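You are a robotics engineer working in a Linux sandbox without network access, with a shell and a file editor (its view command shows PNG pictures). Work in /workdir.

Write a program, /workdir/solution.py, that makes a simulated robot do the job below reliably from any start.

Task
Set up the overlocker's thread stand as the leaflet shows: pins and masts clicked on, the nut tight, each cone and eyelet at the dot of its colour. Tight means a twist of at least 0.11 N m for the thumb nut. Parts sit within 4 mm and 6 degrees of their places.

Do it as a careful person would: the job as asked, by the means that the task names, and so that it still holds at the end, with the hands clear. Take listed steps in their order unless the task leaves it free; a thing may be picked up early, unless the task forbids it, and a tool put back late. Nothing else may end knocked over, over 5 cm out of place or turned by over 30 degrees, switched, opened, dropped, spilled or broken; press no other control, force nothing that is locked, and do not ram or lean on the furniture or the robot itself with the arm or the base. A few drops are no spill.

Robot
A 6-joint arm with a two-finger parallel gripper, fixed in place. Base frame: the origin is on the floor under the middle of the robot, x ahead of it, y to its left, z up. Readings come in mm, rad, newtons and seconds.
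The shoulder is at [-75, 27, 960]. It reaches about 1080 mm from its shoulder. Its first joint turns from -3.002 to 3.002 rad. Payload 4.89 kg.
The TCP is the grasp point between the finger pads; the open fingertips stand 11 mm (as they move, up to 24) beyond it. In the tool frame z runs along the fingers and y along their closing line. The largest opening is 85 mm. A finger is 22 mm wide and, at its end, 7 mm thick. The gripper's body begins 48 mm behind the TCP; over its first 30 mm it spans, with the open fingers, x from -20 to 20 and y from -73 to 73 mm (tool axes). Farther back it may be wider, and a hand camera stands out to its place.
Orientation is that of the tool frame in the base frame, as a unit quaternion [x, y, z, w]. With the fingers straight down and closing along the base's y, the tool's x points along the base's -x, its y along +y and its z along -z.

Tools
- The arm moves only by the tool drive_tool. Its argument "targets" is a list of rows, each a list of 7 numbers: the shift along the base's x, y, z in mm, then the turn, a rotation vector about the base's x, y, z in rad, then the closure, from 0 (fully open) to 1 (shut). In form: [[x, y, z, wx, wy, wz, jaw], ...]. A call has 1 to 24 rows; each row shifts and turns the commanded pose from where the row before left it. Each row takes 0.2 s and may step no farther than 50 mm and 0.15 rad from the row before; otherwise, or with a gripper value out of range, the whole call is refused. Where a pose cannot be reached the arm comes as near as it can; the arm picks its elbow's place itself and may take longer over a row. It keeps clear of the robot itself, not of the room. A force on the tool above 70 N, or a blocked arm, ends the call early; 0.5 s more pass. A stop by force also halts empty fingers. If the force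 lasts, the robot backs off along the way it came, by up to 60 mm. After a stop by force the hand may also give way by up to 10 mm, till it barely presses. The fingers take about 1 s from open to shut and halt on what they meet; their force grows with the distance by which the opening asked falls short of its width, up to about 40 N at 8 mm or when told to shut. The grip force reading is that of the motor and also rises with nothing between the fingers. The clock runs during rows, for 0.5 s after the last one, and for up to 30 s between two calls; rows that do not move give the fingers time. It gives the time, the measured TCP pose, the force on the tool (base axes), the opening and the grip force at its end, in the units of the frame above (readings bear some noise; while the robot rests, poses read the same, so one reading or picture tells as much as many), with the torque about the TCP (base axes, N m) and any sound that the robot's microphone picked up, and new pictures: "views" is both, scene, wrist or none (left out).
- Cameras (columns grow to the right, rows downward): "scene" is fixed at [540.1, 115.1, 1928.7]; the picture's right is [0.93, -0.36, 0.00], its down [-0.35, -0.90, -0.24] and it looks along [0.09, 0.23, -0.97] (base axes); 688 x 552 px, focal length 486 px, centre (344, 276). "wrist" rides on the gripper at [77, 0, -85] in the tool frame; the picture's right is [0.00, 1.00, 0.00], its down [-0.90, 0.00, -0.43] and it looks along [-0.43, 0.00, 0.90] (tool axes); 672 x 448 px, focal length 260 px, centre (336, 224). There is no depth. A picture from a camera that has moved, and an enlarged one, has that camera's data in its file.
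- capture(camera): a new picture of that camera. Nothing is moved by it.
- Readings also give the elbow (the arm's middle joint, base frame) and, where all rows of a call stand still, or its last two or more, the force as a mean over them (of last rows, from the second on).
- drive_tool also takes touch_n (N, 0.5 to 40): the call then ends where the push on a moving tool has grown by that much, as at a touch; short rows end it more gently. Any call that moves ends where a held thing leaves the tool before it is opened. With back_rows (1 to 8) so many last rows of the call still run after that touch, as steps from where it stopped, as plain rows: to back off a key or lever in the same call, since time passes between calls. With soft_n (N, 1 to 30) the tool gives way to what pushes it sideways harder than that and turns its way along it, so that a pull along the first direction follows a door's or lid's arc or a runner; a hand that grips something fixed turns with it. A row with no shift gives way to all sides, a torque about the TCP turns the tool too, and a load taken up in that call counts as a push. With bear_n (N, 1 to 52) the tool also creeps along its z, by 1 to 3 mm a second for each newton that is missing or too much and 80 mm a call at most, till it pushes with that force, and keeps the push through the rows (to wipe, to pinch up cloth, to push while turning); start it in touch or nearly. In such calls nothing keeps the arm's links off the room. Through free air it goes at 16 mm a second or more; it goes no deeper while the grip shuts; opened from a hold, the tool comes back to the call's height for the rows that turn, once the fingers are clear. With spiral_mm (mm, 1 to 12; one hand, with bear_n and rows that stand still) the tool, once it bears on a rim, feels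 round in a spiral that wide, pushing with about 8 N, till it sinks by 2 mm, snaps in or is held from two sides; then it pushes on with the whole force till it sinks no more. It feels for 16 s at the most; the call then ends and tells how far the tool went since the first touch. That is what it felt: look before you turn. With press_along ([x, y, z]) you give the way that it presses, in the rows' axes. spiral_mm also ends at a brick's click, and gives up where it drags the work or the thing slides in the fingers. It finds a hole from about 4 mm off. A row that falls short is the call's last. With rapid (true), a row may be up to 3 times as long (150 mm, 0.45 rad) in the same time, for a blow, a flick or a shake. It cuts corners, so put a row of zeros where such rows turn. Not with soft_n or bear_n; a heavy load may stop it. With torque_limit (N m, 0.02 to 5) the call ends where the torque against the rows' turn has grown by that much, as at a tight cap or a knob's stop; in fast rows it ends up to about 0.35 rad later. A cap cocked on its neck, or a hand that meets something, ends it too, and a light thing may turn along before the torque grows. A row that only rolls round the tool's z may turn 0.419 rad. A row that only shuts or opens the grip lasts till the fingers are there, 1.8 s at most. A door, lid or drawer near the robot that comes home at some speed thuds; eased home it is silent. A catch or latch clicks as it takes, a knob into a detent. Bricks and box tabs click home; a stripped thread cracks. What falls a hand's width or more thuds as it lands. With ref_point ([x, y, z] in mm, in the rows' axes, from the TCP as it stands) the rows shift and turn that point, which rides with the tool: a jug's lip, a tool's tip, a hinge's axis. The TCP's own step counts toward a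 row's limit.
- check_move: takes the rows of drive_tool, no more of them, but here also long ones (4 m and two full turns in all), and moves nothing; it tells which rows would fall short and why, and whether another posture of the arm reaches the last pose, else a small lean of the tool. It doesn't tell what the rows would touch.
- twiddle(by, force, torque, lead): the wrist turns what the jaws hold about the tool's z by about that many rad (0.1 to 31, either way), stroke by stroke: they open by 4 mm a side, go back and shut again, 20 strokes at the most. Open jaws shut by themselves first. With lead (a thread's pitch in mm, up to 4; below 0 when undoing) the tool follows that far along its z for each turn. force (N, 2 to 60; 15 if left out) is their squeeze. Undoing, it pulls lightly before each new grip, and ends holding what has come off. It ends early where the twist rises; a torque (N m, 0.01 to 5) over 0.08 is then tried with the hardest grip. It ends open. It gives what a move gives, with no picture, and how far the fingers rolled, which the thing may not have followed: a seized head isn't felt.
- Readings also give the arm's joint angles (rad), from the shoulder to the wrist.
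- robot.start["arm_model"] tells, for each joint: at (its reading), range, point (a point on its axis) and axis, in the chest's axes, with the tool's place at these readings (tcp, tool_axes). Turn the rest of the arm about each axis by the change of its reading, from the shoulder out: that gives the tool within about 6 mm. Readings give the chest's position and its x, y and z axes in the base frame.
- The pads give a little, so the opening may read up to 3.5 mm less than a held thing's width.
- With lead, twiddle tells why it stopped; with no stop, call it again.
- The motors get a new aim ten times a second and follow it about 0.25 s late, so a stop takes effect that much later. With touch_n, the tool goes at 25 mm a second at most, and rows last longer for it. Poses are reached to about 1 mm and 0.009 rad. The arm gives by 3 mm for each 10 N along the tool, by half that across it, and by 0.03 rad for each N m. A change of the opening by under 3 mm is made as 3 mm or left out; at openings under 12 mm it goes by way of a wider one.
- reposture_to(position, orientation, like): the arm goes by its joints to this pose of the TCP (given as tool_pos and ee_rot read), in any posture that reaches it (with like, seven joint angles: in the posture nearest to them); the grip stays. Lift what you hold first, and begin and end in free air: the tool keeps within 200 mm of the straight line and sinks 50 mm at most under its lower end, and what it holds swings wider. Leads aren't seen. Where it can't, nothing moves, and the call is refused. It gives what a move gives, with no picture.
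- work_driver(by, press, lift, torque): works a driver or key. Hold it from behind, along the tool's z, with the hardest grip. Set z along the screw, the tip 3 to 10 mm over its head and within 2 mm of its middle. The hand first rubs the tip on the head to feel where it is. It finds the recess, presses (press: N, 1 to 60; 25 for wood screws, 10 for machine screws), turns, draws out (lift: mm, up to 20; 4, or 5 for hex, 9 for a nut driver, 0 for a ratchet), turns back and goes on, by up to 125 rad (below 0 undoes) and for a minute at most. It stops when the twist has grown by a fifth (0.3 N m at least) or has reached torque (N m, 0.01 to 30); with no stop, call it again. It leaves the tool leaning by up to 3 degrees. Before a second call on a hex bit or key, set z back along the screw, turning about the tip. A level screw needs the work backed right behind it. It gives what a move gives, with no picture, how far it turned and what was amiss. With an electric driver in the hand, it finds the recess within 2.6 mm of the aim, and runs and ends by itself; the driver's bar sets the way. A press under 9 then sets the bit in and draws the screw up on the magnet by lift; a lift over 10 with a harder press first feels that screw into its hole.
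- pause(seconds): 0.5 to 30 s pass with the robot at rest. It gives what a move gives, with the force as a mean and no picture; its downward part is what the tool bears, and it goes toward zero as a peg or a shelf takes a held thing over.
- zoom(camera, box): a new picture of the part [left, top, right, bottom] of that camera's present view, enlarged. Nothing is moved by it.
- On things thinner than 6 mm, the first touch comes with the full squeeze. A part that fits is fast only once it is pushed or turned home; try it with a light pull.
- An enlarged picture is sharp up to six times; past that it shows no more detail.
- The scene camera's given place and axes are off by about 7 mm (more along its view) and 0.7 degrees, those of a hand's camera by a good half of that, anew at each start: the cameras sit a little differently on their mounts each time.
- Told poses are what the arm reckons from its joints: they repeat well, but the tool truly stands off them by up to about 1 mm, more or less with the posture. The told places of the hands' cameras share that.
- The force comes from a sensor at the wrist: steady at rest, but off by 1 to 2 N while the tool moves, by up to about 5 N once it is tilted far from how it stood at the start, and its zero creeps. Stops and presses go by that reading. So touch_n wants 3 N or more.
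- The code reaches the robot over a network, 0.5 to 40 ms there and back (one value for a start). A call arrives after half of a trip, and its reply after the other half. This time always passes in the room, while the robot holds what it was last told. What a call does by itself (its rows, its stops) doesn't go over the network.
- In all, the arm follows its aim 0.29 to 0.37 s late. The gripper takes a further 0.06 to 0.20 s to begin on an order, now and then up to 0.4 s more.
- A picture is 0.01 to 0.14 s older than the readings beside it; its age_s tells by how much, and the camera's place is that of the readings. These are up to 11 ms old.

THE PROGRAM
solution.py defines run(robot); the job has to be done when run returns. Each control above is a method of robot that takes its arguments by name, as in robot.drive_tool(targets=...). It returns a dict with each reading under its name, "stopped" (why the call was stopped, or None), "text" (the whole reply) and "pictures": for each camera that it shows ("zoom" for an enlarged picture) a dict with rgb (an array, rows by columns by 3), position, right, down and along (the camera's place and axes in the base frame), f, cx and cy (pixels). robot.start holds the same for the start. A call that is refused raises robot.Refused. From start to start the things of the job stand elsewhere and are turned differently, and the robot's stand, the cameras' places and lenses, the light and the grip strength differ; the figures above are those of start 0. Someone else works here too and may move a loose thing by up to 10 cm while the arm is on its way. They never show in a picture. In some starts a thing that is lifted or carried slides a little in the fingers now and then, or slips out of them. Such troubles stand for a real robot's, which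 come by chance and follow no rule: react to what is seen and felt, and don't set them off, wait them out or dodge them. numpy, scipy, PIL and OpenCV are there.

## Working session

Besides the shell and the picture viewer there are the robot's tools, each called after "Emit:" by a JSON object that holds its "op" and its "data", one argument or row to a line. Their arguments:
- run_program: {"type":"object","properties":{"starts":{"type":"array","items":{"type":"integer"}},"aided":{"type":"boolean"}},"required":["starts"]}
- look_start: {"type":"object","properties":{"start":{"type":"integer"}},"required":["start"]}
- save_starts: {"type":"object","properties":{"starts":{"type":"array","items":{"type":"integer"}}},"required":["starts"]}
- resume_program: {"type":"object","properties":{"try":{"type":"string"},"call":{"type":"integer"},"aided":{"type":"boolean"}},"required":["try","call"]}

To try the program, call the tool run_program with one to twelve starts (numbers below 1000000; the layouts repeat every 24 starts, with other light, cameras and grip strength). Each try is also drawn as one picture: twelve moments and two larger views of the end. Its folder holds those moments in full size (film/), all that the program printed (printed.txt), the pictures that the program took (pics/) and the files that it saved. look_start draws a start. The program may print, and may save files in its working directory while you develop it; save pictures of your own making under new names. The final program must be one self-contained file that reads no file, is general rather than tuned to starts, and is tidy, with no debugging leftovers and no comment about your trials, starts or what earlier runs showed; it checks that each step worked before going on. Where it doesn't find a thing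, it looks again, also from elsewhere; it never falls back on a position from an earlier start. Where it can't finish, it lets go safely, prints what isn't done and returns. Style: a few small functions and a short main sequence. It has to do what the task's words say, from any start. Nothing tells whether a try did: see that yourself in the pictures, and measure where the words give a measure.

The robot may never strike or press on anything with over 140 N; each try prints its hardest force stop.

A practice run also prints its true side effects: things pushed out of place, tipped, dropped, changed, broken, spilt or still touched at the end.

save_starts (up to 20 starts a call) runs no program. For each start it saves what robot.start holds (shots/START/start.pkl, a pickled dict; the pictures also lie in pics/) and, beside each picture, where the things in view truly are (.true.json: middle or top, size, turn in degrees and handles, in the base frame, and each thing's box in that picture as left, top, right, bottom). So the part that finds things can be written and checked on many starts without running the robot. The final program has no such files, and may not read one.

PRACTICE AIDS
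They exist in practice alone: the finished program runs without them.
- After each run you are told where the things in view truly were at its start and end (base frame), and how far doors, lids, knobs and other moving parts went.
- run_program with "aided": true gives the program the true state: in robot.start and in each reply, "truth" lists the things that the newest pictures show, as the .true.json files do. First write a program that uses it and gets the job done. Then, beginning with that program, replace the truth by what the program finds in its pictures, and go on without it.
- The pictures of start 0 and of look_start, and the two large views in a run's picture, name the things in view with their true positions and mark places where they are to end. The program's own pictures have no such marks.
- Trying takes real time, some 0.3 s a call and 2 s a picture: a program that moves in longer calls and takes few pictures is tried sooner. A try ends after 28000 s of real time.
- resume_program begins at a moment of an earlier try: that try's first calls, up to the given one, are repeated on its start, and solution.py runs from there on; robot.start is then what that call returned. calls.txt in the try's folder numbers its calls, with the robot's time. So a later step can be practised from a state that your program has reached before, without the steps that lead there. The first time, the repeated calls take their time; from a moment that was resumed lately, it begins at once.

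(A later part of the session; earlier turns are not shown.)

Emit:
{"op": "run_program", "data": {
  "starts": [240,241,242,243,244,245,246,247]
}}

```text
start 240: the program ran to its end; ended at 1170 s after 552 calls; force stops 0; side effects: none; picture: runs/040_start240/film.png
truly, at the start (base frame, mm): thread stand base middle [568.0, 531.0, 756.0], turned -134.0 degrees; cone holder middle [748.0, 224.0, 756.0], turned 35.0 degrees; thread cone middle [366.0, 761.0, 795.0], turned 20.0 degrees; cone holder middle [963.0, 339.0, 756.0], turned 159.0 degrees; thread cone middle [440.0, 621.0, 795.0], turned 67.0 degrees; cone holder middle [760.0, 49.0, 756.0], turned 125.0 degrees; thread cone middle [512.0, 722.0, 795.0], turned -62.0 degrees; cone holder middle [840.0, 436.0, 756.0], turned -170.0 degrees; thread cone middle [259.0, 732.0, 795.0], turned 147.0 degrees; thread guide bar middle [610.0, 200.0, 746.0], turned -42.0 degrees; long mast middle [1049.0, 206.0, 752.0], turned -146.0 degrees; mast extension middle [815.0, 139.0, 796.0], turned -14.0 degrees; spool pin middle [185.0, 657.0, 748.0], turned -75.0 degrees; spool pin middle [303.0, 612.0, 748.0], turned 159.0 degrees; spool pin middle [275.0, 541.0, 749.0], turned -144.0 degrees; spool pin middle [314.0, 472.0, 748.0], turned -144.0 degrees
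truly, at the end (base frame, mm): thread stand base middle [568.0, 531.0, 756.0], turned -134.0 degrees; cone holder middle [532.0, 512.0, 780.0], turned 66.0 degrees; thread cone middle [640.0, 623.0, 807.0], turned -69.0 degrees; cone holder middle [477.0, 456.0, 780.0], turned 175.0 degrees; thread cone middle [586.0, 567.0, 807.0], turned 7.0 degrees; cone holder middle [586.0, 567.0, 780.0], turned 156.0 degrees; thread cone middle [532.0, 511.0, 807.0], turned -121.0 degrees; cone holder middle [640.0, 623.0, 780.0], turned -155.0 degrees; thread cone middle [477.0, 456.0, 807.0], turned 72.0 degrees; thread guide bar middle [599.0, 500.0, 950.0], turned -134.0 degrees; mast extension middle [604.0, 495.0, 911.0], turned 46.0 degrees; thumb nut middle [604.0, 495.0, 964.0], turned 99.0 degrees
skew 0.0 up 1 seat True lean 20->20 q [ 1.02  0.81  1.37  2.53  1.56 -0.03] -> [0.76 0.99 0.92 2.02 1.9  1.25]
   confirm yellow cone 0.89 [0.17 1.23] 
   grip 48.0 slip [ 0.13  0.31 -0.47] [-0.23 -0.19 -0.26] force [-0.5, 0.0, 0.8]
   route 12 nodes of 821 least 15 lows [ 43  52 128 143 160 116]
   hold 0.90 slide 0.3 217 [0. 0.]
   base 0.98 [ 0.13 -0.28 -0.14]
   touch [-0.04  0.25 -0.01] [-0.4, 0.5, 1.3] [-0.09, -0.08, 0.02]
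   base 0.99 [0.4  0.19 0.13]
   confirm yellow cone 0.79 [-0.92  0.4 ] 
@call 490 clock 1038.3 real 1673 cpu 237
   examine green cone 0.98 [439.23 619.86 794.96] moved [ 0.  -1.5  0. ] 
   plan green cone cost 16 w 48 askew 0.0 up 1 seat True lean 20->20 q [0.84 0.64 1.69 2.69 1.59 0.05] -> [0.74 0.77 1.37 2.33 1.86 0.96]
   confirm green cone 0.93 [ 1.32 -0.44] 
   follow red cone 0.60 bare 0.00
   grip 48.0 slip [-0.02 -0.2   0.73] [ 0.11 -0.02 -0.2 ] force [-0.6, -0.2, 0.6]
   route 7 nodes of 92 least 25 lows [ 43  64  92 128]
   hold 0.92 slide 0.3 217 [0. 0.]
   base 0.98 [-0.57  0.01 -0.12]
   touch [-0.16  0.19  0.25] [-0.7, 1.0, 1.2] [-0.17, -0.12, 0.01]
   base 0.98 [ 0.24 -0.03  0.14]
   confirm green cone 0.87 [-0.33 -0.32] 
@call 510 clock 1080.9 real 1728 cpu 248
   examine red cone 0.96 [512.48 721.46 794.96] moved [0. 0. 0.] 
   plan red cone cost 16 w 48 askew 0.0 up 1 seat True lean 20->20 q [0.86 0.88 1.23 2.46 1.6  0.07] -> [0.73 0.62 1.65 2.47 1.86 0.95]
   confirm red cone 0.91 [ 1.3  -0.47] 
   grip 47.6 slip [0.35 0.11 0.13] [ 0.07 -0.06  0.16] force [-0.6, -0.1, 0.4]
   route 8 nodes of 270 least 23 lows [45 36 60 83]
   hold 0.89 slide 0.1 216 [0. 0.]
   base 0.99 [ 0.26  0.2  -0.07]
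   touch [0.04 0.31 0.18] [-0.9, 0.6, 0.7] [-0.04, -0.13, 0.02]
   base 0.99 [-0.19 -0.05  0.06]
   confirm red cone 0.88 [ 0.18 -0.42] 
@call 530 clock 1122.2 real 1772 cpu 257
   examine blue cone 0.98 [258.51 731.47 794.96] moved [0. 0. 0.] 
   plan blue cone cost 16 w 48 askew 0.0 up 1 seat True lean 20->20 q [1.14 0.7  1.59 2.63 1.6  0.09] -> [0.73 0.48 1.89 2.58 1.86 0.94]
   confirm blue cone 0.95 [1.29 0.16] 
   grip 48.4 slip [-0.19 -0.02  0.33] [-0.14 -0.05  0.29] force [-0.6, -0.1, 0.6]
   route 12 nodes of 676 least 20 lows [44 58 41 57 72 88]
   hold 0.93 slide 0.1 218 [0. 0.]
   base 0.98 [-0.06  0.05 -0.02]
   touch [0.36 0.67 0.08] [-1.2, 1.3, 1.3] [-0.12, -0.11, 0.01]
   base 0.98 [-0.09  0.07  0.01]
   confirm blue cone 0.90 [ 0.94 -0.32] 
The thread stand is set up.
end calls 552 real 1822 cpu 266 mem 515

start 241: the program ran to its end; ended at 1446 s after 649 calls; force stops 0; side effects: none; picture: runs/040_start241/film.png
truly, at the start (base frame, mm): thread stand base middle [729.0, 507.0, 756.0], turned 116.0 degrees; cone holder middle [543.0, 339.0, 756.0], turned 114.0 degrees; thread cone middle [448.0, 826.0, 795.0], turned -32.0 degrees; cone holder middle [856.0, 100.0, 756.0], turned -51.0 degrees; thread cone middle [483.0, 628.0, 795.0], turned -58.0 degrees; cone holder middle [885.0, 298.0, 756.0], turned -2.0 degrees; thread cone middle [541.0, 732.0, 795.0], turned -12.0 degrees; cone holder middle [992.0, 258.0, 756.0], turned -32.0 degrees; thread cone middle [381.0, 740.0, 795.0], turned 153.0 degrees; thread guide bar middle [637.0, 354.0, 746.0], turned 133.0 degrees; long mast middle [1098.0, 233.0, 752.0], turned -48.0 degrees; mast extension middle [1018.0, 151.0, 796.0], turned -45.0 degrees; spool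 pin middle [258.0, 705.0, 748.0], turned 126.0 degrees; spool pin middle [333.0, 524.0, 748.0], turned 177.0 degrees; spool pin middle [394.0, 576.0, 748.0], turned -92.0 degrees; spool pin middle [453.0, 521.0, 748.0], turned 169.0 degrees
truly, at the end (base frame, mm): thread stand base middle [722.0, 504.0, 756.0], turned 115.0 degrees; thread cone middle [782.0, 403.0, 807.0], turned 94.0 degrees; thread cone middle [751.0, 475.0, 807.0], turned -49.0 degrees; thread cone middle [716.0, 544.0, 807.0], turned 3.0 degrees; cone holder middle [784.0, 403.0, 780.0], turned 24.0 degrees; thread cone middle [684.0, 615.0, 807.0], turned -18.0 degrees; thread guide bar middle [682.0, 485.0, 950.0], turned 115.0 degrees; long mast middle [675.0, 482.0, 815.0], turned -155.0 degrees; mast extension middle [675.0, 482.0, 911.0], turned -65.0 degrees; thumb nut middle [675.0, 482.0, 964.0], turned 130.0 degrees
xamine green cone 0.97 [483.77 629.1  794.94] moved [0. 0. 0.] 
   plan green cone cost 88 w 45 askew 0.0 up 1 seat True lean 10->10 q [0.8  0.86 1.06 1.74 1.57 0.01] -> [ 0.47  1.09  0.55  1.49  1.65 -0.49]
   confirm green cone 0.93 [ 0.4  -0.38] 
   grip 43.7 slip [ 0.23 -0.41 -0.18] [-0.19  0.22 -0.27] force [-0.4, 0.5, 0.6]
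   route 19 nodes of 867 least 20 lows [ 50  58  34  42  50  57  65  40  76 108]
   hold 0.74 slide 0.2 165 [0. 0.]
   base 0.96 [ 0.53  0.75 -0.07]
   touch [ 0.24  0.19 -4.16] [-0.6, -0.1, -0.5] [0.03, -0.08, -0.01]
   base 0.96 [-0.24 -0.03  0.07]
   confirm green cone 0.91 [1.22 0.08] 
@call 607 clock 1345.2 real 2014 cpu 328
   examine yellow cone 0.81 [449.4  826.56 794.94] moved [0. 0. 0.] 
   plan yellow cone cost 24 w 48 askew 0.0 up 1 seat True lean 20->20 q [ 0.98  1.02  0.96  2.32  1.55 -0.07] -> [ 0.29  1.16  0.49  1.36  1.37 -2.54]
   confirm yellow cone 0.86 [0.41 0.56] 
   grip 48.1 slip [ 0.05 -0.26  0.65] [ 0.04  0.21 -0.01] force [0.6, 0.4, 0.0]
   route 29 nodes of 1608 least 19 lows [ 42  41  41  42  45  50  55  60  34  41  49  59  38  43 107]
   ! 617 drive_tool stopped in row 8: the held thing left the tool; the commanded pose is now the measured one None
Setback: the arm stopped short (stopped in row 8: the held thing left the tool; the commanded pose is now the measured one).
   last: clock: 1372.4 | tool_pos: [432.9, 619.2, 871.7] | ee_rot: [-0.665, 0.74, 0.041, 0.096] | ft_force: [1.1, 0.7, 0.2] | ft_torque: [-0.09, 0.14, 0.01] | gripper_width: 12.4 | gripper_force: 0.5 | joint angles: [0.82, 0.597, 0.0, 1.578, 2.374, 1.504, -0.639] | elbow: [218.1, 178.9, 1311.2] | joints allow a turn about the
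   found yellow cone 0.81 [452.33 723.47 794.94] 0 
@call 625 clock 1381.0 real 2059 cpu 342
   examine yellow cone 0.91 [450.83 723.47 794.94] moved [-1.5  0.   0. ] 
   plan yellow cone cost 24 w 48 askew 0.0 up 1 seat True lean 20->20 q [0.93 0.82 1.35 2.52 1.62 0.13] -> [ 0.29  1.16  0.49  1.36  1.37 -2.54]
   confirm yellow cone 0.86 [0.87 0.46] 
   grip 48.3 slip [-0.79 -0.55  0.15] [ 0.14  0.5  -0.17] force [0.7, 0.8, 0.3]
   route 27 nodes of 1606 least 20 lows [ 43  41  40  42  45  50  56  61  36  43  53  63  76 108]
   hold 0.89 slide -2.0 213 [0. 0.]
   base 0.96 [ 0.4  -0.04 -0.09]
   touch [ 0.35 -0.66  0.21] [-0.5, 0.5, 0.6] [-0.05, -0.14, 0.0]
   base 0.93 [-0.19 -0.23 -0.04]
   confirm yellow cone 0.92 [-0.32 -0.16] 
   base in []
The thread stand is set up.
end calls 649 real 2134 cpu 358 mem 523

start 242: the program ran to its end; ended at 1141 s after 523 calls; force stops 0; side effects: none; picture: runs/040_start242/film.png
truly, at the start (base frame, mm): thread stand base middle [592.0, 577.0, 756.0], turned -133.0 degrees; cone holder middle [726.0, 286.0, 756.0], turned 63.0 degrees; thread cone middle [490.0, 899.0, 795.0], turned 52.0 degrees; cone holder middle [822.0, 230.0, 756.0], turned -149.0 degrees; thread cone middle [409.0, 663.0, 795.0], turned -177.0 degrees; cone holder middle [779.0, 416.0, 756.0], turned -119.0 degrees; thread cone middle [545.0, 790.0, 795.0], turned -167.0 degrees; cone holder middle [839.0, 334.0, 756.0], turned 71.0 degrees; thread cone middle [279.0, 869.0, 795.0], turned 112.0 degrees; thread guide bar middle [663.0, 190.0, 746.0], turned -59.0 degrees; long mast middle [1010.0, 264.0, 752.0], turned -178.0 degrees; mast extension middle [903.0, 244.0, 796.0], turned -48.0 degrees; spool pin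 middle [230.0, 760.0, 749.0], turned -50.0 degrees; spool pin middle [323.0, 743.0, 748.0], turned 106.0 degrees; spool pin middle [324.0, 529.0, 748.0], turned 166.0 degrees; spool pin middle [403.0, 444.0, 749.0], turned 36.0 degrees
truly, at the end (base frame, mm): thread stand base middle [592.0, 576.0, 756.0], turned -133.0 degrees; cone holder middle [609.0, 613.0, 780.0], turned 79.0 degrees; thread cone middle [662.0, 669.0, 807.0], turned -21.0 degrees; cone holder middle [503.0, 499.0, 780.0], turned -116.0 degrees; thread cone middle [609.0, 612.0, 807.0], turned 125.0 degrees; cone holder middle [556.0, 556.0, 780.0], turned -103.0 degrees; thread cone middle [557.0, 555.0, 807.0], turned 135.0 degrees; thread cone middle [503.0, 498.0, 807.0], turned 38.0 degrees; thread guide bar middle [624.0, 547.0, 950.0], turned -133.0 degrees; long mast middle [629.0, 542.0, 815.0], turned -133.0 degrees; mast extension middle [629.0, 542.0, 911.0], turned -43.0 degrees; thumb nut middle [629.0, 542.0, 964.0], turned 71.0 degrees
ew 0.0 up 1 seat True lean 25->25 q [1.01 1.29 0.44 2.16 1.67 0.21] -> [0.8  1.15 0.63 1.91 1.99 1.26]
   confirm yellow cone 0.86 [0.89 0.08] 
   grip 48.1 slip [ 0.29 -0.12  0.65] [0.11 0.04 0.07] force [-1.8, -1.1, 1.2]
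   route 11 nodes of 390 least 11 lows [ 43  55  40  60  83 127]
   hold 0.89 slide -0.3 217 [0. 0.]
   base 0.98 [-1.29 -0.43 -0.45]
   touch [ 0.61  0.21 -0.11] [1.0, -1.4, 1.6] [0.27, 0.1, 0.14]
   base 0.98 [ 0.38 -0.16  0.12]
   confirm yellow cone 0.76 [-0.84 -0.64] 
@call 462 clock 1007.4 real 1608 cpu 217
   examine green cone 0.96 [408.5  662.   794.51] moved [0. 0. 0.] 
   plan green cone cost 16 w 48 askew 0.0 up 1 seat True lean 20->20 q [0.92 0.68 1.62 2.65 1.62 0.13] -> [0.76 0.87 1.17 2.24 1.86 0.97]
   confirm green cone 0.90 [ 1.01 -0.22] 
   grip 47.6 slip [-0.35 -0.03 -0.52] [-0.15 -0.13  0.08] force [-1.6, -0.9, 1.1]
   route 9 nodes of 240 least 25 lows [ 44  60  79 102 127]
   hold 0.91 slide -0.4 211 [0. 0.]
   base 0.98 [0.23 0.01 0.1 ]
   touch [-0.01 -0.42 -0.11] [-0.1, -1.3, 2.1] [0.19, 0.0, 0.14]
   base 0.98 [0.47 0.13 0.28]
   confirm green cone 0.82 [-0.49 -0.61] 
@call 482 clock 1051.0 real 1661 cpu 228
   base in [0.45]
   examine red cone 0.85 [546.1  787.8  794.51] moved [ 0.  -1.5  0. ] 
   plan red cone cost 16 w 48 askew 0.0 up 1 seat True lean 20->20 q [0.88 1.06 0.87 2.28 1.6  0.09] -> [0.76 0.71 1.48 2.39 1.86 0.95]
   confirm red cone 0.89 [0.64 0.06] 
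   grip 48.4 slip [-0.44  0.24 -0.52] [-0.05  0.28  0.04] force [-2.0, -1.1, 1.1]
   route 9 nodes of 339 least 21 lows [ 45  35  56  76 127]
   hold 0.86 slide -0.4 214 [0. 0.]
   base 0.98 [-0.22 -0.23 -0.2 ]
   touch [ 0.68  0.04 -0.08] [0.9, -1.2, 1.9] [0.19, 0.03, 0.1]
   base 0.98 [0.25 0.13 0.19]
   confirm red cone 0.83 [ 0.48 -0.58] 
@call 502 clock 1091.8 real 1711 cpu 237
   examine blue cone 0.97 [278.2  867.97 794.51] moved [ 0.  -1.5  0. ] 
   plan blue cone cost 16 w 48 askew 0.0 up 1 seat True lean 20->20 q [1.19 0.98 1.03 2.36 1.62 0.13] -> [0.75 0.57 1.74 2.51 1.86 0.94]
   confirm blue cone 0.93 [ 0.53 -0.07] 
   grip 48.1 slip [-0.45  0.91 -0.22] [-0.29 -0.01  0.29] force [-2.0, -0.8, 0.8]
   route 15 nodes of 838 least 25 lows [ 41  57  39  52  65  44  54 127]
   hold 0.92 slide -0.1 211 [0. 0.]
   base 0.98 [-0.16  0.02 -0.07]
   touch [ 0.04 -0.5   0.11] [0.8, -1.1, 2.0] [0.22, 0.0, 0.11]
   base 0.98 [0.16 0.04 0.02]
   confirm blue cone 0.85 [ 0.33 -1.31] 
The thread stand is set up.
end calls 523 real 1763 cpu 246 mem 494

start 243: the program ran to its end; ended at 1228 s after 579 calls; force stops 0; side effects: none; picture: runs/040_start243/film.png
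truly, at the start (base frame, mm): thread stand base middle [677.0, 588.0, 756.0], turned 47.0 degrees; cone holder middle [831.0, 162.0, 756.0], turned 93.0 degrees; thread cone middle [639.0, 797.0, 795.0], turned 173.0 degrees; cone holder middle [611.0, 257.0, 756.0], turned 67.0 degrees; thread cone middle [443.0, 617.0, 795.0], turned 46.0 degrees; cone holder middle [1075.0, 152.0, 756.0], turned -109.0 degrees; thread cone middle [534.0, 724.0, 795.0], turned -65.0 degrees; cone holder middle [747.0, 204.0, 756.0], turned 152.0 degrees; thread cone middle [438.0, 840.0, 795.0], turned 66.0 degrees; thread guide bar middle [445.0, 384.0, 746.0], turned 137.0 degrees; long mast middle [815.0, 326.0, 752.0], turned 108.0 degrees; mast extension middle [907.0, 192.0, 796.0], turned -61.0 degrees; spool pin middle [266.0, 721.0, 749.0], turned -60.0 degrees; spool pin middle [379.0, 666.0, 748.0], turned -65.0 degrees; spool pin middle [401.0, 562.0, 748.0], turned -102.0 degrees; spool pin middle [462.0, 494.0, 749.0], turned 3.0 degrees
truly, at the end (base frame, mm): thread stand base middle [677.0, 588.0, 756.0], turned 47.0 degrees; thread cone middle [606.0, 493.0, 807.0], turned -171.0 degrees; thread cone middle [659.0, 551.0, 807.0], turned 108.0 degrees; cone holder middle [660.0, 551.0, 780.0], turned -77.0 degrees; thread cone middle [713.0, 608.0, 807.0], turned -3.0 degrees; cone holder middle [607.0, 494.0, 780.0], turned 166.0 degrees; thread cone middle [766.0, 665.0, 807.0], turned 100.0 degrees; thread guide bar middle [645.0, 618.0, 950.0], turned 47.0 degrees; long mast middle [639.0, 623.0, 815.0], turned -133.0 degrees; mast extension middle [639.0, 623.0, 911.0], turned -44.0 degrees; spool pin middle [606.0, 494.0, 785.0], turned 107.0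 degrees; thumb nut middle [639.0, 623.0, 964.0], turned 137.0 degrees
-1.04]
   confirm blue cone 0.94 [-0.87  0.31] 
   grip 48.1 slip [-0.03  0.39 -0.16] [-0.07 -0.13 -0.17] force [0.6, 1.2, 0.5]
   route 19 nodes of 1435 least 16 lows [ 44  49  88 160 202 246 258 240 184 127]
   hold 0.91 slide -0.8 216 [0. 0.]
   base 0.99 [ 0.17 -1.09  0.3 ]
   touch [ 0.01  0.08 -0.36] [1.4, 1.0, 0.1] [-0.12, 0.15, 0.06]
   base 0.98 [-0.37 -0.01 -0.34]
   confirm blue cone 0.92 [ 0.4  -0.05] 
@call 511 clock 1074.8 real 1732 cpu 242
   base in []
   examine red cone 0.92 [533.27 724.97 795.83] moved [ 0.  -4.5  0. ] 
   plan red cone cost 16 w 48 askew 0.0 up 1 seat True lean 20->20 q [0.84 0.91 1.16 2.43 1.59 0.06] -> [ 0.51  1.05  0.78  1.91  1.23 -1.35]
   confirm red cone 0.89 [ 0.42 -1.14] 
   grip 47.6 slip [-0.18 -0.06 -0.04] [-0.07  0.03  0.  ] force [0.4, 1.2, 1.0]
   route 23 nodes of 1163 least 17 lows [ 42 109 145 117  62  42  55  70  55  63  63 127]
   hold 0.90 slide -0.2 205 [0. 0.]
   base 0.97 [ 0.04 -0.06  0.14]
   touch [-0.25  0.25 -0.2 ] [1.2, 0.5, 0.2] [-0.12, 0.24, 0.03]
   base 0.98 [ 0.63 -0.03 -0.18]
   confirm red cone 0.98 [-0.15  0.1 ] 
@call 535 clock 1131.7 real 1796 cpu 255
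   examine green cone 0.96 [441.9  618.   795.83] moved [0. 0. 0.] 
   plan green cone cost 16 w 48 askew 0.0 up 1 seat True lean 20->20 q [0.84 0.64 1.7  2.68 1.59 0.05] -> [ 0.47  0.85  1.18  2.09  1.23 -1.38]
   confirm green cone 0.92 [ 0.64 -0.61] 
   grip 48.3 slip [-0.18 -0.61 -0.14] [-0.43  0.25  0.09] force [0.2, 1.3, 1.4]
   route 17 nodes of 1210 least 21 lows [ 43  48  56  34  47  61  77  95 127]
   hold 0.89 slide -0.5 203 [0. 0.]
   base 0.98 [-0.35  0.08  0.11]
   touch [ 0.37  0.34 -0.55] [1.6, 1.0, 1.1] [-0.15, 0.21, 0.05]
   base 0.97 [ 0.65  0.82 -0.11]
   confirm green cone 0.92 [-1.05  0.57] 
@call 557 clock 1182.8 real 1856 cpu 268
   examine yellow cone 0.79 [638.96 797.88 795.83] moved [-1.5  0.   0. ] 
   plan yellow cone cost 18 w 48 askew 0.0 up 1 seat True lean 25->25 q [ 0.75  1.24  0.54  2.16  1.34 -0.52] -> [ 0.42  0.65  1.6   2.43  1.17 -1.15]
   confirm yellow cone 0.90 [0.55 1.63] 
   grip 48.1 slip [ 0.39 -0.3   0.14] [ 0.11 -0.08 -0.07] force [0.5, 0.7, 0.1]
   route 18 nodes of 802 least 19 lows [49 57 41 55 37 48 57 95 95]
   hold 0.91 slide -0.1 210 [0. 0.]
   base 0.98 [ 0.04 -0.59 -0.05]
   touch [ 0.28 -0.52 -0.07] [1.1, 0.9, 0.3] [-0.09, 0.18, 0.01]
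   base 0.98 [-0.19  0.26  0.06]
   confirm yellow cone 0.80 [ 0.37 -2.44] 
The thread stand is set up.
end calls 579 real 1903 cpu 275 mem 499

start 244: the program ran to its end; ended at 417 s after 157 calls; force stops 0; side effects: none; picture: runs/040_start244/film.png
truly, at the start (base frame, mm): thread stand base middle [659.0, 526.0, 756.0], turned -59.0 degrees; cone holder middle [766.0, 202.0, 756.0], turned 2.0 degrees; thread cone middle [366.0, 818.0, 795.0], turned 148.0 degrees; cone holder middle [937.0, 267.0, 756.0], turned 119.0 degrees; thread cone middle [430.0, 475.0, 795.0], turned 146.0 degrees; cone holder middle [605.0, 324.0, 756.0], turned -167.0 degrees; thread cone middle [443.0, 700.0, 795.0], turned 135.0 degrees; cone holder middle [795.0, 309.0, 756.0], turned 176.0 degrees; thread cone middle [286.0, 661.0, 795.0], turned -40.0 degrees; thread guide bar middle [574.0, 230.0, 746.0], turned -46.0 degrees; long mast middle [1010.0, 187.0, 752.0], turned 162.0 degrees; mast extension middle [901.0, 192.0, 796.0], turned -51.0 degrees; spool pin middle [186.0, 607.0, 748.0], turned -71.0 degrees; spool pin middle [228.0, 537.0, 748.0], turned -46.0 degrees; spool pin middle [327.0, 528.0, 748.0], turned -42.0 degrees; spool pin middle [473.0, 382.0, 749.0], turned 106.0 degrees
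truly, at the end (base frame, mm): thread stand base middle [659.0, 526.0, 756.0], turned -59.0 degrees; cone holder middle [766.0, 202.0, 756.0], turned 2.0 degrees; thread cone middle [366.0, 818.0, 795.0], turned 148.0 degrees; cone holder middle [937.0, 267.0, 756.0], turned 119.0 degrees; thread cone middle [430.0, 475.0, 795.0], turned 146.0 degrees; cone holder middle [605.0, 324.0, 756.0], turned -167.0 degrees; thread cone middle [443.0, 700.0, 795.0], turned 135.0 degrees; cone holder middle [795.0, 309.0, 756.0], turned 176.0 degrees; thread cone middle [286.0, 661.0, 795.0], turned -40.0 degrees; thread guide bar middle [574.0, 230.0, 746.0], turned -46.0 degrees; long mast middle [1010.0, 187.0, 752.0], turned 162.0 degrees; mast extension middle [901.0, 192.0, 796.0], turned -51.0 degrees; spool pin middle [588.0, 620.0, 785.0], turned 166.0 degrees; spool pin middle [409.0, 601.0, 749.0], turned -12.0 degrees; spool pin middle [281.0, 557.0, 749.0], turned -55.0 degrees; spool pin middle [628.0, 553.0, 785.0], turned -111.0 degrees
58 0.55]
   confirm spool pin 0.87 [-0.09 -0.4 ] 
   grip 8.0 slip [0.2  0.34 0.17] [0.37 0.08 0.13] force [-0.8, 0.3, -0.3]
   route 22 nodes of 833 least 21 lows [29 29 61 30 30 61 61 92 59 26 25]
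   down [-0.08 -0.32  0.  ]
@call 117 clock 315.0 real 619 cpu 147
   examine spool pin 0.87 [160.48 725.51 749.67] moved [1.5 0.  0. ] 
   plan spool pin cost 283 w 8 askew 0.0 up 1 seat False lean 44->55 q [1.15 1.29 0.47 1.03 1.3  0.3 ] -> [ 1.17  0.89  2.03  3.87  1.39 -0.13]
   confirm spool pin 0.81 [-0.41 -0.37] 
   grip 8.0 slip [ 0.04 -0.01  0.12] [ 0.33 -0.36 -0.3 ] force [0.2, 1.5, -0.1]
   route 17 nodes of 316 least 22 lows [36 44 32 37 27 34 26 34 24]
   down [-0.14  0.3  -1.35]
@call 131 clock 355.3 real 677 cpu 162
   examine spool pin 0.88 [159.05 706.93 774.05] moved [0.  1.5 0. ] 
   plan spool pin cost 0 w 8 askew 0.0 up 1 seat True lean 0->0 q [1.24 0.75 1.48 2.23 1.57 0.11] -> [0.6  0.9  1.15 2.05 1.57 0.07]
   confirm spool pin 0.85 [-0.07 -0.18] 
   grip 8.0 slip [ 0.36 -0.03  0.01] [-0.32  0.07  0.25] force [-0.9, 0.1, -0.3]
   route 18 nodes of 905 least 16 lows [29 30 31 31 32 33 34 34 35]
   hold 0.72 slide -0.4 38 [0. 0.]
   base 0.98 [0.68 0.8  0.09]
   touch [-0.18 -0.37  7.37] [-0.7, 0.1, -0.6] [-0.05, -0.05, 0.0]
      bear [628.5, 552.6, 801.3] [-6.6, -4.7, 23.6] [-0.19, 0.06, 0.0] None
   pressed [-0.28 -0.27 -0.43] [-2.6, -1.6, 6.4] snap
   base 0.97 [-0.36 -0.43 -0.05]
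   confirm spool pin 0.80 [-0.57  0.49] 
@call 151 clock 399.9 real 741 cpu 176
   examine spool pin 0.85 [410.15 601.97 749.67] moved [0. 0. 0.] 
   plan spool pin cost 296 w 8 askew 0.0 up 1 seat False lean 34->65 q [ 0.73  0.73  1.96  3.2   1.26 -0.5 ] -> [0.57 1.02 1.15 1.25 0.76 0.51]
   confirm spool pin 0.72 [0.12 0.7 ] 
^^^^^^^^^^^^
  File "solution.py", line 938, in update
    bare = ground.share_bare(thing)
  File "solution.py", line 608, in share_bare
    return sample(bare, cells + shifts[:, None]).mean(1).min() if len(cells) else 0.0
           ~~~~~~^^^^^^^^^^^^^^^^^^^^^^^^^^^^^^^
  File "solution.py", line 364, in sample
    return cv2.remap(image, x, y, cv2.INTER_LINEAR, borderMode=cv2.BORDER_REPLICATE)
           ~~~~~~~~~^^^^^^^^^^^^^^^^^^^^^^^^^^^^^^^^^^^^^^^^^^^^^^^^^^^^^^^^^^^^^^^^
cv2.error: OpenCV(4.12.0) /io/opencv/modules/imgproc/src/imgwarp.cpp:1713: error: (-215:Assertion failed) dst.cols < SHRT_MAX && dst.rows < SHRT_MAX && src.cols < SHRT_MAX && src.rows < SHRT_MAX in function 'remap'

 taken
end calls 157 real 768 cpu 187 mem 484

start 245: the program ran to its end; ended at 1226 s after 549 calls; force stops 0; side effects: none; picture: runs/040_start245/film.png
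truly, at the start (base frame, mm): thread stand base middle [608.0, 559.0, 756.0], turned -46.0 degrees; cone holder middle [961.0, 366.0, 756.0], turned -51.0 degrees; thread cone middle [300.0, 953.0, 795.0], turned -139.0 degrees; cone holder middle [754.0, 279.0, 756.0], turned -12.0 degrees; thread cone middle [332.0, 700.0, 795.0], turned 174.0 degrees; cone holder middle [871.0, 481.0, 756.0], turned -37.0 degrees; thread cone middle [499.0, 783.0, 795.0], turned 71.0 degrees; cone holder middle [829.0, 97.0, 756.0], turned 29.0 degrees; thread cone middle [278.0, 796.0, 795.0], turned 148.0 degrees; thread guide bar middle [500.0, 434.0, 746.0], turned 136.0 degrees; long mast middle [951.0, 177.0, 752.0], turned -86.0 degrees; mast extension middle [878.0, 290.0, 796.0], turned -29.0 degrees; spool pin middle [116.0, 763.0, 748.0], turned 179.0 degrees; spool pin middle [220.0, 719.0, 748.0], turned 170.0 degrees; spool pin middle [260.0, 618.0, 748.0], turned -127.0 degrees; spool pin middle [378.0, 587.0, 748.0], turned -120.0 degrees
truly, at the end (base frame, mm): thread stand base middle [608.0, 559.0, 756.0], turned -46.0 degrees; cone holder middle [680.0, 466.0, 780.0], turned -81.0 degrees; thread cone middle [517.0, 633.0, 807.0], turned -170.0 degrees; cone holder middle [571.0, 577.0, 780.0], turned -27.0 degrees; thread cone middle [571.0, 578.0, 807.0], turned -170.0 degrees; cone holder middle [626.0, 521.0, 780.0], turned -52.0 degrees; thread cone middle [626.0, 522.0, 807.0], turned 101.0 degrees; cone holder middle [517.0, 633.0, 780.0], turned 43.0 degrees; thread cone middle [680.0, 466.0, 807.0], turned 162.0 degrees; thread guide bar middle [639.0, 590.0, 950.0], turned -46.0 degrees; long mast middle [644.0, 594.0, 815.0], turned -46.0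 degrees; mast extension middle [644.0, 594.0, 911.0], turned 45.0 degrees; thumb nut middle [644.0, 594.0, 964.0], turned -1.0 degrees
 lean 20->20 q [ 1.17  1.26  0.46  2.07  1.52 -0.13] -> [ 0.77  0.72  1.51  2.58  1.57 -0.  ]
   confirm yellow cone 0.90 [-0.47  1.41] 
   grip 48.3 slip [ 0.15 -0.01  0.  ] [-0.22 -0.04 -0.02] force [-0.1, 1.4, -1.3]
   route 16 nodes of 756 least 23 lows [51 37 54 36 48 56 62 96]
   hold 0.93 slide 0.1 214 [0. 0.]
   base 0.99 [ 0.99  0.86 -0.27]
   touch [ 0.05 -0.25  0.15] [0.1, 0.6, 0.2] [-0.07, -0.04, -0.04]
   base 0.98 [-0.18 -0.01  0.02]
   confirm yellow cone 0.80 [-0.52 -1.33] 
@call 487 clock 1087.6 real 1777 cpu 260
   examine green cone 0.96 [274.92 687.93 795.19] moved [0. 0. 0.] 
   plan green cone cost 15 w 48 askew 0.0 up 1 seat True lean 20->20 q [1.09 0.63 1.72 2.7  1.58 0.04] -> [ 0.6   0.7   1.52  2.49  1.35 -0.67]
   confirm green cone 0.93 [0.21 1.29] 
   grip 48.3 slip [ 0.02  0.22 -0.8 ] [0.17 0.13 0.25] force [-0.4, 0.5, -0.2]
   route 12 nodes of 598 least 20 lows [44 58 41 55 71 87]
   hold 0.87 slide 0.3 217 [0. 0.]
   base 0.98 [-0.37 -0.24 -0.17]
   touch [0.47 0.13 0.41] [1.3, 1.7, -0.9] [-0.1, 0.16, 0.02]
   base 0.98 [0.12 0.17 0.17]
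   confirm green cone 0.88 [ 0.08 -0.03] 
@call 507 clock 1130.5 real 1828 cpu 272
   examine red cone 0.84 [500.19 783.38 795.19] moved [1.5 1.5 0. ] 
   plan red cone cost 16 w 48 askew 0.0 up 1 seat True lean 20->20 q [0.92 0.99 1.02 2.35 1.62 0.13] -> [ 0.49  0.7   1.51  2.46  1.32 -0.78]
   confirm red cone 0.89 [0.49 0.73] 
   grip 48.3 slip [-0.29  0.24  0.  ] [ 0.02 -0.04 -0.36] force [0.1, 0.2, 0.4]
   route 15 nodes of 807 least 21 lows [ 42  51  35  50  63  44  54 127]
   hold 0.91 slide 0.1 214 [0. 0.]
   base 0.98 [-0.01 -0.15 -0.12]
   touch [1.07 0.1  0.12] [0.4, 0.3, -0.6] [0.04, 0.0, -0.01]
   base 0.98 [-0.05  0.08  0.12]
   confirm red cone 0.87 [ 0.23 -0.07] 
@call 527 clock 1174.0 real 1878 cpu 283
   examine blue cone 0.98 [278.11 794.81 795.19] moved [0. 0. 0.] 
   plan blue cone cost 16 w 48 askew 0.0 up 1 seat True lean 20->20 q [1.15 0.82 1.34 2.51 1.61 0.1 ] -> [ 0.38  0.72  1.47  2.41  1.3  -0.88]
   confirm blue cone 0.94 [0.18 0.63] 
   grip 48.3 slip [ 0.25 -0.33 -0.8 ] [-0.16 -0.17  0.01] force [0.2, 0.6, -0.2]
   route 19 nodes of 1331 least 19 lows [ 49  57  34  43  52  60  37  46  55 127]
   hold 0.92 slide -0.2 214 [0. 0.]
   base 0.98 [0.04 0.23 0.01]
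   touch [ 0.44  0.09 -0.25] [0.3, 0.4, -0.4] [0.02, 0.02, 0.01]
   base 0.98 [ 0.08 -0.05 -0.01]
   confirm blue cone 0.87 [ 0.1  -0.34] 
The thread stand is set up.
end calls 549 real 1934 cpu 295 mem 510

start 246: the program ran to its end; ended at 1285 s after 546 calls; force stops 0; side effects: none; picture: runs/040_start246/film.png
truly, at the start (base frame, mm): thread stand base middle [714.0, 451.0, 756.0], turned 122.0 degrees; cone holder middle [898.0, 274.0, 756.0], turned 98.0 degrees; thread cone middle [408.0, 819.0, 795.0], turned 113.0 degrees; cone holder middle [861.0, 78.0, 756.0], turned 48.0 degrees; thread cone middle [432.0, 555.0, 795.0], turned -96.0 degrees; cone holder middle [1020.0, 263.0, 756.0], turned -124.0 degrees; thread cone middle [548.0, 676.0, 795.0], turned 3.0 degrees; cone holder middle [1040.0, 22.0, 756.0], turned -38.0 degrees; thread cone middle [325.0, 678.0, 795.0], turned -160.0 degrees; thread guide bar middle [680.0, 213.0, 746.0], turned -57.0 degrees; long mast middle [910.0, 152.0, 752.0], turned 143.0 degrees; mast extension middle [963.0, 44.0, 796.0], turned -43.0 degrees; spool pin middle [232.0, 569.0, 748.0], turned -156.0 degrees; spool pin middle [291.0, 496.0, 748.0], turned 166.0 degrees; spool pin middle [401.0, 443.0, 749.0], turned -171.0 degrees; spool pin middle [528.0, 316.0, 749.0], turned -152.0 degrees
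truly, at the end (base frame, mm): thread stand base middle [714.0, 451.0, 756.0], turned 122.0 degrees; cone holder middle [705.0, 491.0, 780.0], turned 72.0 degrees; thread cone middle [789.0, 359.0, 807.0], turned -139.0 degrees; cone holder middle [663.0, 557.0, 780.0], turned 110.0 degrees; thread cone middle [746.0, 426.0, 807.0], turned 102.0 degrees; thread cone middle [705.0, 491.0, 807.0], turned -174.0 degrees; cone holder middle [788.0, 359.0, 780.0], turned -80.0 degrees; thread cone middle [664.0, 558.0, 807.0], turned 37.0 degrees; thread guide bar middle [678.0, 428.0, 950.0], turned 123.0 degrees; long mast middle [671.0, 424.0, 815.0], turned -58.0 degrees; mast extension middle [671.0, 424.0, 911.0], turned 33.0 degrees; thumb nut middle [671.0, 424.0, 964.0], turned 91.0 degrees
one 0.94 [0.46 0.82] 
   grip 52.4 slip [-0.37  0.15  0.34] [-0.13 -0.13 -0.24] force [0.4, 0.3, 1.5]
   route 18 nodes of 1090 least 19 lows [50 47 47 51 58 65 42 54 68]
   hold 0.93 slide -0.4 159 [0. 0.]
   base 0.98 [ 1.23  0.16 -0.09]
   touch [-0.01  0.12 -0.06] [1.2, -0.3, 1.0] [0.18, 0.13, -0.06]
   base 0.98 [ 0.57 -0.51  0.01]
   confirm blue cone 0.90 [-0.01  0.54] 
@call 481 clock 1096.3 real 1807 cpu 276
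   examine red cone 0.95 [549.06 676.15 795.83] moved [1.5 0.  0. ] 
   plan red cone cost 47 w 45 askew 0.0 up 1 seat True lean 15->15 q [ 0.78  0.84  1.22  2.33  1.57 -0.  ] -> [0.51 1.09 0.57 1.41 1.65 2.83]
   confirm red cone 0.88 [0.64 0.48] 
   grip 44.0 slip [-0.24 -0.01  0.24] [-0.2  -0.13  0.03] force [0.9, 0.5, 0.6]
   route 26 nodes of 1602 least 16 lows [ 49  50  52  55  60  33  39  44  51  58  98 107 107]
   hold 0.94 slide -0.2 181 [0. 0.]
   base 0.98 [-1.41  0.14  0.08]
   touch [-0.02  0.14 -0.34] [0.6, -0.6, 1.6] [0.12, 0.06, -0.03]
   base 0.97 [ 0.21 -0.09  0.11]
   confirm red cone 0.92 [ 0.5  -0.42] 
@call 502 clock 1159.8 real 1886 cpu 297
   examine green cone 0.96 [433.05 554.71 795.83] moved [6. 0. 0.] 
   plan green cone cost 32 w 45 askew 0.0 up 1 seat True lean 20->20 q [ 0.78  0.51  1.88  2.74  1.57 -0.01] -> [0.45 1.13 0.5  1.35 1.78 2.52]
   confirm green cone 0.93 [0.86 0.62] 
   grip 44.4 slip [-0.23 -0.83 -0.11] [-0.1  -0.25  0.12] force [1.0, 0.7, 0.2]
   route 26 nodes of 1904 least 17 lows [ 42  42  43  47  51  58  32  38  45  52  93 102 107]
   hold 0.89 slide -0.9 193 [0. 0.]
   base 0.98 [-1.01  0.55 -0.46]
   touch [-0.52 -0.77 -0.58] [1.0, -0.6, 0.2] [0.1, 0.16, -0.06]
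   base 0.96 [ 0.34 -1.47  0.46]
   confirm green cone 0.93 [-0.82  0.46] 
@call 524 clock 1221.6 real 1957 cpu 316
   examine yellow cone 0.90 [408.82 819.32 795.83] moved [ 9.  -4.5  0. ] 
   plan yellow cone cost 25 w 48 askew 0.0 up 1 seat True lean 20->20 q [ 1.02  0.97  1.06  2.38  1.56 -0.03] -> [ 0.25  1.13  0.52  1.34  1.42 -2.71]
   confirm yellow cone 0.85 [ 0.91 -0.87] 
   grip 48.0 slip [-1.13  0.13 -0.24] [-0.12 -0.15 -0.18] force [0.8, 1.0, 0.4]
   route 32 nodes of 1873 least 19 lows [44 42 41 42 44 47 52 57 61 35 41 49 59 38 43 75]
   hold 0.89 slide -0.3 210 [0. 0.]
   base 0.98 [-0.36  0.68 -0.06]
   touch [ 0.31 -0.66 -0.15] [0.1, 1.3, 0.2] [-0.15, 0.03, 0.05]
   base 0.97 [-0.43 -0.61 -0.02]
   confirm yellow cone 0.95 [ 1.48 -0.32] 
   base in []
The thread stand is set up.
end calls 546 real 2026 cpu 331 mem 489

start 247: the program ran to its end; ended at 1182 s after 555 calls; force stops 0; side effects: none; picture: runs/040_start247/film.png
truly, at the start (base frame, mm): thread stand base middle [575.0, -398.0, 756.0], turned -132.0 degrees; cone holder middle [676.0, -516.0, 756.0], turned 177.0 degrees; thread cone middle [932.0, -184.0, 795.0], turned -168.0 degrees; cone holder middle [339.0, -825.0, 756.0], turned 69.0 degrees; thread cone middle [658.0, -143.0, 795.0], turned -132.0 degrees; cone holder middle [159.0, -574.0, 756.0], turned 166.0 degrees; thread cone middle [761.0, -447.0, 795.0], turned 94.0 degrees; cone holder middle [296.0, -685.0, 756.0], turned 53.0 degrees; thread cone middle [818.0, -104.0, 795.0], turned 48.0 degrees; thread guide bar middle [342.0, -368.0, 746.0], turned 75.0 degrees; long mast middle [222.0, -719.0, 752.0], turned 44.0 degrees; mast extension middle [330.0, -580.0, 796.0], turned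 -148.0 degrees; spool pin middle [842.0, -3.0, 749.0], turned -139.0 degrees; spool pin middle [673.0, -34.0, 749.0], turned 106.0 degrees; spool pin middle [607.0, -74.0, 748.0], turned 48.0 degrees; spool pin middle [452.0, -201.0, 748.0], turned -178.0 degrees
truly, at the end (base frame, mm): thread stand base middle [575.0, -398.0, 756.0], turned -132.0 degrees; thread cone middle [644.0, -302.0, 807.0], turned 164.0 degrees; cone holder middle [488.0, -477.0, 780.0], turned 57.0 degrees; thread cone middle [592.0, -360.0, 807.0], turned -113.0 degrees; cone holder middle [644.0, -302.0, 780.0], turned -116.0 degrees; thread cone middle [539.0, -418.0, 807.0], turned 172.0 degrees; cone holder middle [540.0, -418.0, 780.0], turned -5.0 degrees; thread cone middle [488.0, -477.0, 807.0], turned 51.0 degrees; thread guide bar middle [608.0, -427.0, 950.0], turned -132.0 degrees; long mast middle [614.0, -432.0, 815.0], turned 138.0 degrees; mast extension middle [614.0, -432.0, 911.0], turned -132.0 degrees; thumb nut middle [614.0, -432.0, 964.0], turned 148.0 degrees
.53 -0.1 ] -> [-0.68  0.5   1.91  2.76  1.59  0.05]
   confirm yellow cone 0.88 [ 0.9  -0.22] 
   grip 48.3 slip [-0.31 -0.74  0.13] [-0.17  0.28  0.26] force [2.2, 0.6, 1.2]
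   route 14 nodes of 871 least 20 lows [43 35 56 41 54 61 96]
   hold 0.94 slide -0.2 212 [0. 0.]
   base 0.99 [ 0.23  0.01 -0.07]
   touch [ 0.21 -0.05 -0.35] [1.9, -0.1, 1.4] [0.02, 0.27, -0.04]
   base 0.99 [ 0.01  0.   -0.01]
   confirm yellow cone 0.80 [-0.68  0.79] 
@call 491 clock 1038.9 real 1722 cpu 249
   examine green cone 0.97 [ 659.45 -144.17  795.76] moved [ 0.  -1.5  0. ] 
   plan green cone cost 15 w 48 askew 0.0 up 1 seat True lean 20->20 q [-0.44  0.46  2.04  2.84  1.6   0.08] -> [-0.89  0.47  1.94  2.68  1.35 -0.66]
   confirm green cone 0.92 [ 0.98 -0.18] 
   grip 47.2 slip [ 0.11 -0.5   0.43] [ 0.01 -0.04 -0.13] force [1.9, 0.4, 1.3]
   route 10 nodes of 429 least 23 lows [43 61 48 67 86]
   hold 0.89 slide -0.4 208 [0. 0.]
   base 0.98 [ 0.04  0.2  -0.13]
   touch [ 0.52 -0.28 -0.41] [2.2, 0.7, 1.5] [-0.11, 0.31, -0.03]
   base 0.99 [-0.1  -0.13  0.15]
   confirm green cone 0.81 [-0.89  0.73] 
@call 511 clock 1078.5 real 1766 cpu 259
   examine red cone 0.95 [ 760.92 -447.3   795.76] moved [0. 0. 0.] 
   plan red cone cost 16 w 48 askew 0.0 up 1 seat True lean 20->20 q [-0.65  0.9   1.16  2.27  1.85  0.89] -> [-1.03  0.46  1.94  2.65  1.32 -0.79]
   confirm red cone 0.90 [ 0.65 -0.54] 
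   grip 48.3 slip [-0.44  0.34  0.23] [-0.19  0.12 -0.27] force [1.1, -0.5, 0.4]
   route 23 nodes of 1577 least 20 lows [ 43 107 139  84  36  51  34  44  53  61  63 127]
   hold 0.93 slide -0.1 213 [0. 0.]
   base 0.98 [-0.19  0.29 -0.12]
   touch [-0.03  0.09 -0.35] [2.3, 0.7, 0.5] [-0.05, 0.3, -0.03]
   base 0.98 [0.11 0.03 0.11]
   confirm red cone 0.89 [-0.23 -0.05] 
@call 533 clock 1130.5 real 1827 cpu 274
   examine blue cone 0.99 [ 818.08 -104.14  795.76] moved [0. 0. 0.] 
   plan blue cone cost 16 w 48 askew 0.0 up 1 seat True lean 20->20 q [-0.32  0.71  1.57  2.62  1.55 -0.05] -> [-1.16  0.47  1.92  2.59  1.29 -0.93]
   confirm blue cone 0.94 [-0.29 -0.01] 
   grip 48.3 slip [-0.44  0.57  0.03] [-0.06 -0.21 -0.06] force [2.0, 1.1, 0.7]
   route 18 nodes of 1426 least 23 lows [43 56 37 49 59 37 46 54 92]
   hold 0.93 slide -0.3 215 [0. 0.]
   base 0.98 [-0.04 -0.27 -0.03]
   touch [ 0.49 -0.71 -0.14] [1.9, 0.8, 1.6] [-0.09, 0.3, -0.04]
   base 0.98 [0.24 0.26 0.01]
   confirm blue cone 0.86 [ 0.41 -0.57] 
The thread stand is set up.
end calls 555 real 1885 cpu 286 mem 503
```

```bash
cd /workdir && wc -l src/*.py && grep -n "sample(" src/*.py && grep -n "def sample" -A14 src/*.py && grep -n "def share_bare" -A22 src/b_vision.py
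```

```text
   324 src/a_core.py
   446 src/b_vision.py
   243 src/c_room.py
   408 src/d_plan.py
   122 src/e_arm.py
   660 src/f_job.py
  2203 total
src/b_vision.py:38:def sample(image, pixels):
src/b_vision.py:98:        return inside & (sample(self.hidden, pixels.reshape(-1, *pixels.shape[-2:])) == 0).reshape(inside.shape)
src/b_vision.py:144:        good = view.shows(pixels) & (is_mark | (sample(cover, (pixels + 2.5 * normals)[None])[0] == 0))
src/b_vision.py:157:    return np.einsum("tpk,pk->t", sample(directions, view.project(apply(trials, points))), wanted)
src/b_vision.py:166:    gx, gy = (sample(slope, line) for slope in view.slopes)
src/b_vision.py:212:    inner, outer = np.median(sample(colour_features(view.rgb, 0.5), view.project(apply(face, rings)))[..., 0], 1)
src/b_vision.py:277:        return (inside * sample(np.float32(self.seen), cells[None])[0]).mean()
src/b_vision.py:284:        return sample(bare, cells + shifts[:, None]).mean(1).min() if len(cells) else 0.0
src/b_vision.py:395:        votes += sample(blurred(patches, blur) - blurred(patches, 3 * blur), ground.cells(places)) / len(grounds)
src/b_vision.py:411:        total += sample(scores, ground.cells(middle + shifts) - ground.cells(middle) + len(scores) // 2) / len(grounds)
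src/c_room.py:23:        return feet[sample(top, map_cells(ahead)).sum(0) > 6]
src/c_room.py:29:    insets = sample(cv2.distanceTransform(whole, cv2.DIST_L2, 5), map_cells(feet)[None])[0] * MAP_CELL
src/c_room.py:131:            samples.append(sample(colour_features(view.rgb, 2), pixels)[view.shows(pixels)])
src/c_room.py:233:            self.bare |= sample(np.uint8(ground.wood), ground.cells(places))
src/b_vision.py:38:def sample(image, pixels):
src/b_vision.py-39-    x, y = np.moveaxis(pixels.astype(np.float32), -1, 0)
src/b_vision.py-40-    return cv2.remap(image, x, y, cv2.INTER_LINEAR, borderMode=cv2.BORDER_REPLICATE)
src/b_vision.py-41-
src/b_vision.py-42-
src/b_vision.py-43-def fill(mask, pixels, value=1):
src/b_vision.py-44-    hull = cv2.convexHull(np.clip(pixels * 16, -1e6, 1e6).astype(np.int32))
src/b_vision.py-45-    cv2.fillConvexPoly(mask, hull, value, cv2.LINE_8, 4)
src/b_vision.py-46-
src/b_vision.py-47-
src/b_vision.py-48-def opposed(rgb):
src/b_vision.py-49-    red, green, blue = cv2.split(rgb)
src/b_vision.py-50-    return np.dstack([(red + green + blue) / 3, red - blue, green - (red + blue) / 2])
src/b_vision.py-51-
src/b_vision.py-52-
279:    def share_bare(self, thing):
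280-        """How much of a thing's main piece is seen to be bare ground instead, allowing for the camera's error."""
281-        cells = np.argwhere(self.mask(thing.shapes[:1]))[:, ::-1]
282-        shifts = np.array(list(product((-3, 0, 3), repeat=2)))
283-        bare = np.uint8(self.seen & (self.colours["wood"] > 0.5))
284-        return sample(bare, cells + shifts[:, None]).mean(1).min() if len(cells) else 0.0
285-
286-    def blank(self, mask):
287-        """Lets these cells speak neither for nor against any part."""
288-        for likelihood in self.colours.values():
289-            likelihood[mask] = 0.45
290-        self.edges[mask], self.seen[mask] = 0, False
291-
292-    def explain(self, thing):
293-        """Takes a known thing out of the search, but for cells of a bright colour that it does not have."""
294-        shapes, own = thing.shapes, [solid.colour for solid in thing.part.solids]
295-        if thing.part is BASE:
296-            self.bare_plate(self.mask(shapes[:1], 3) & self.seen)
297-            dots = self.mask([apply(thing.pose, mark.corners) for mark in BASE.marks], 2)
298-            self.blank(dots & (self.colours["white"] + self.colours["black"] < 0.6))
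299-            shapes = shapes[1:]
300-        foreign = sum(self.colours[colour] for colour in ROW if colour not in own) > 0.8
301-        self.blank(self.mask(shapes, 2) & ~(foreign & self.seen))
```

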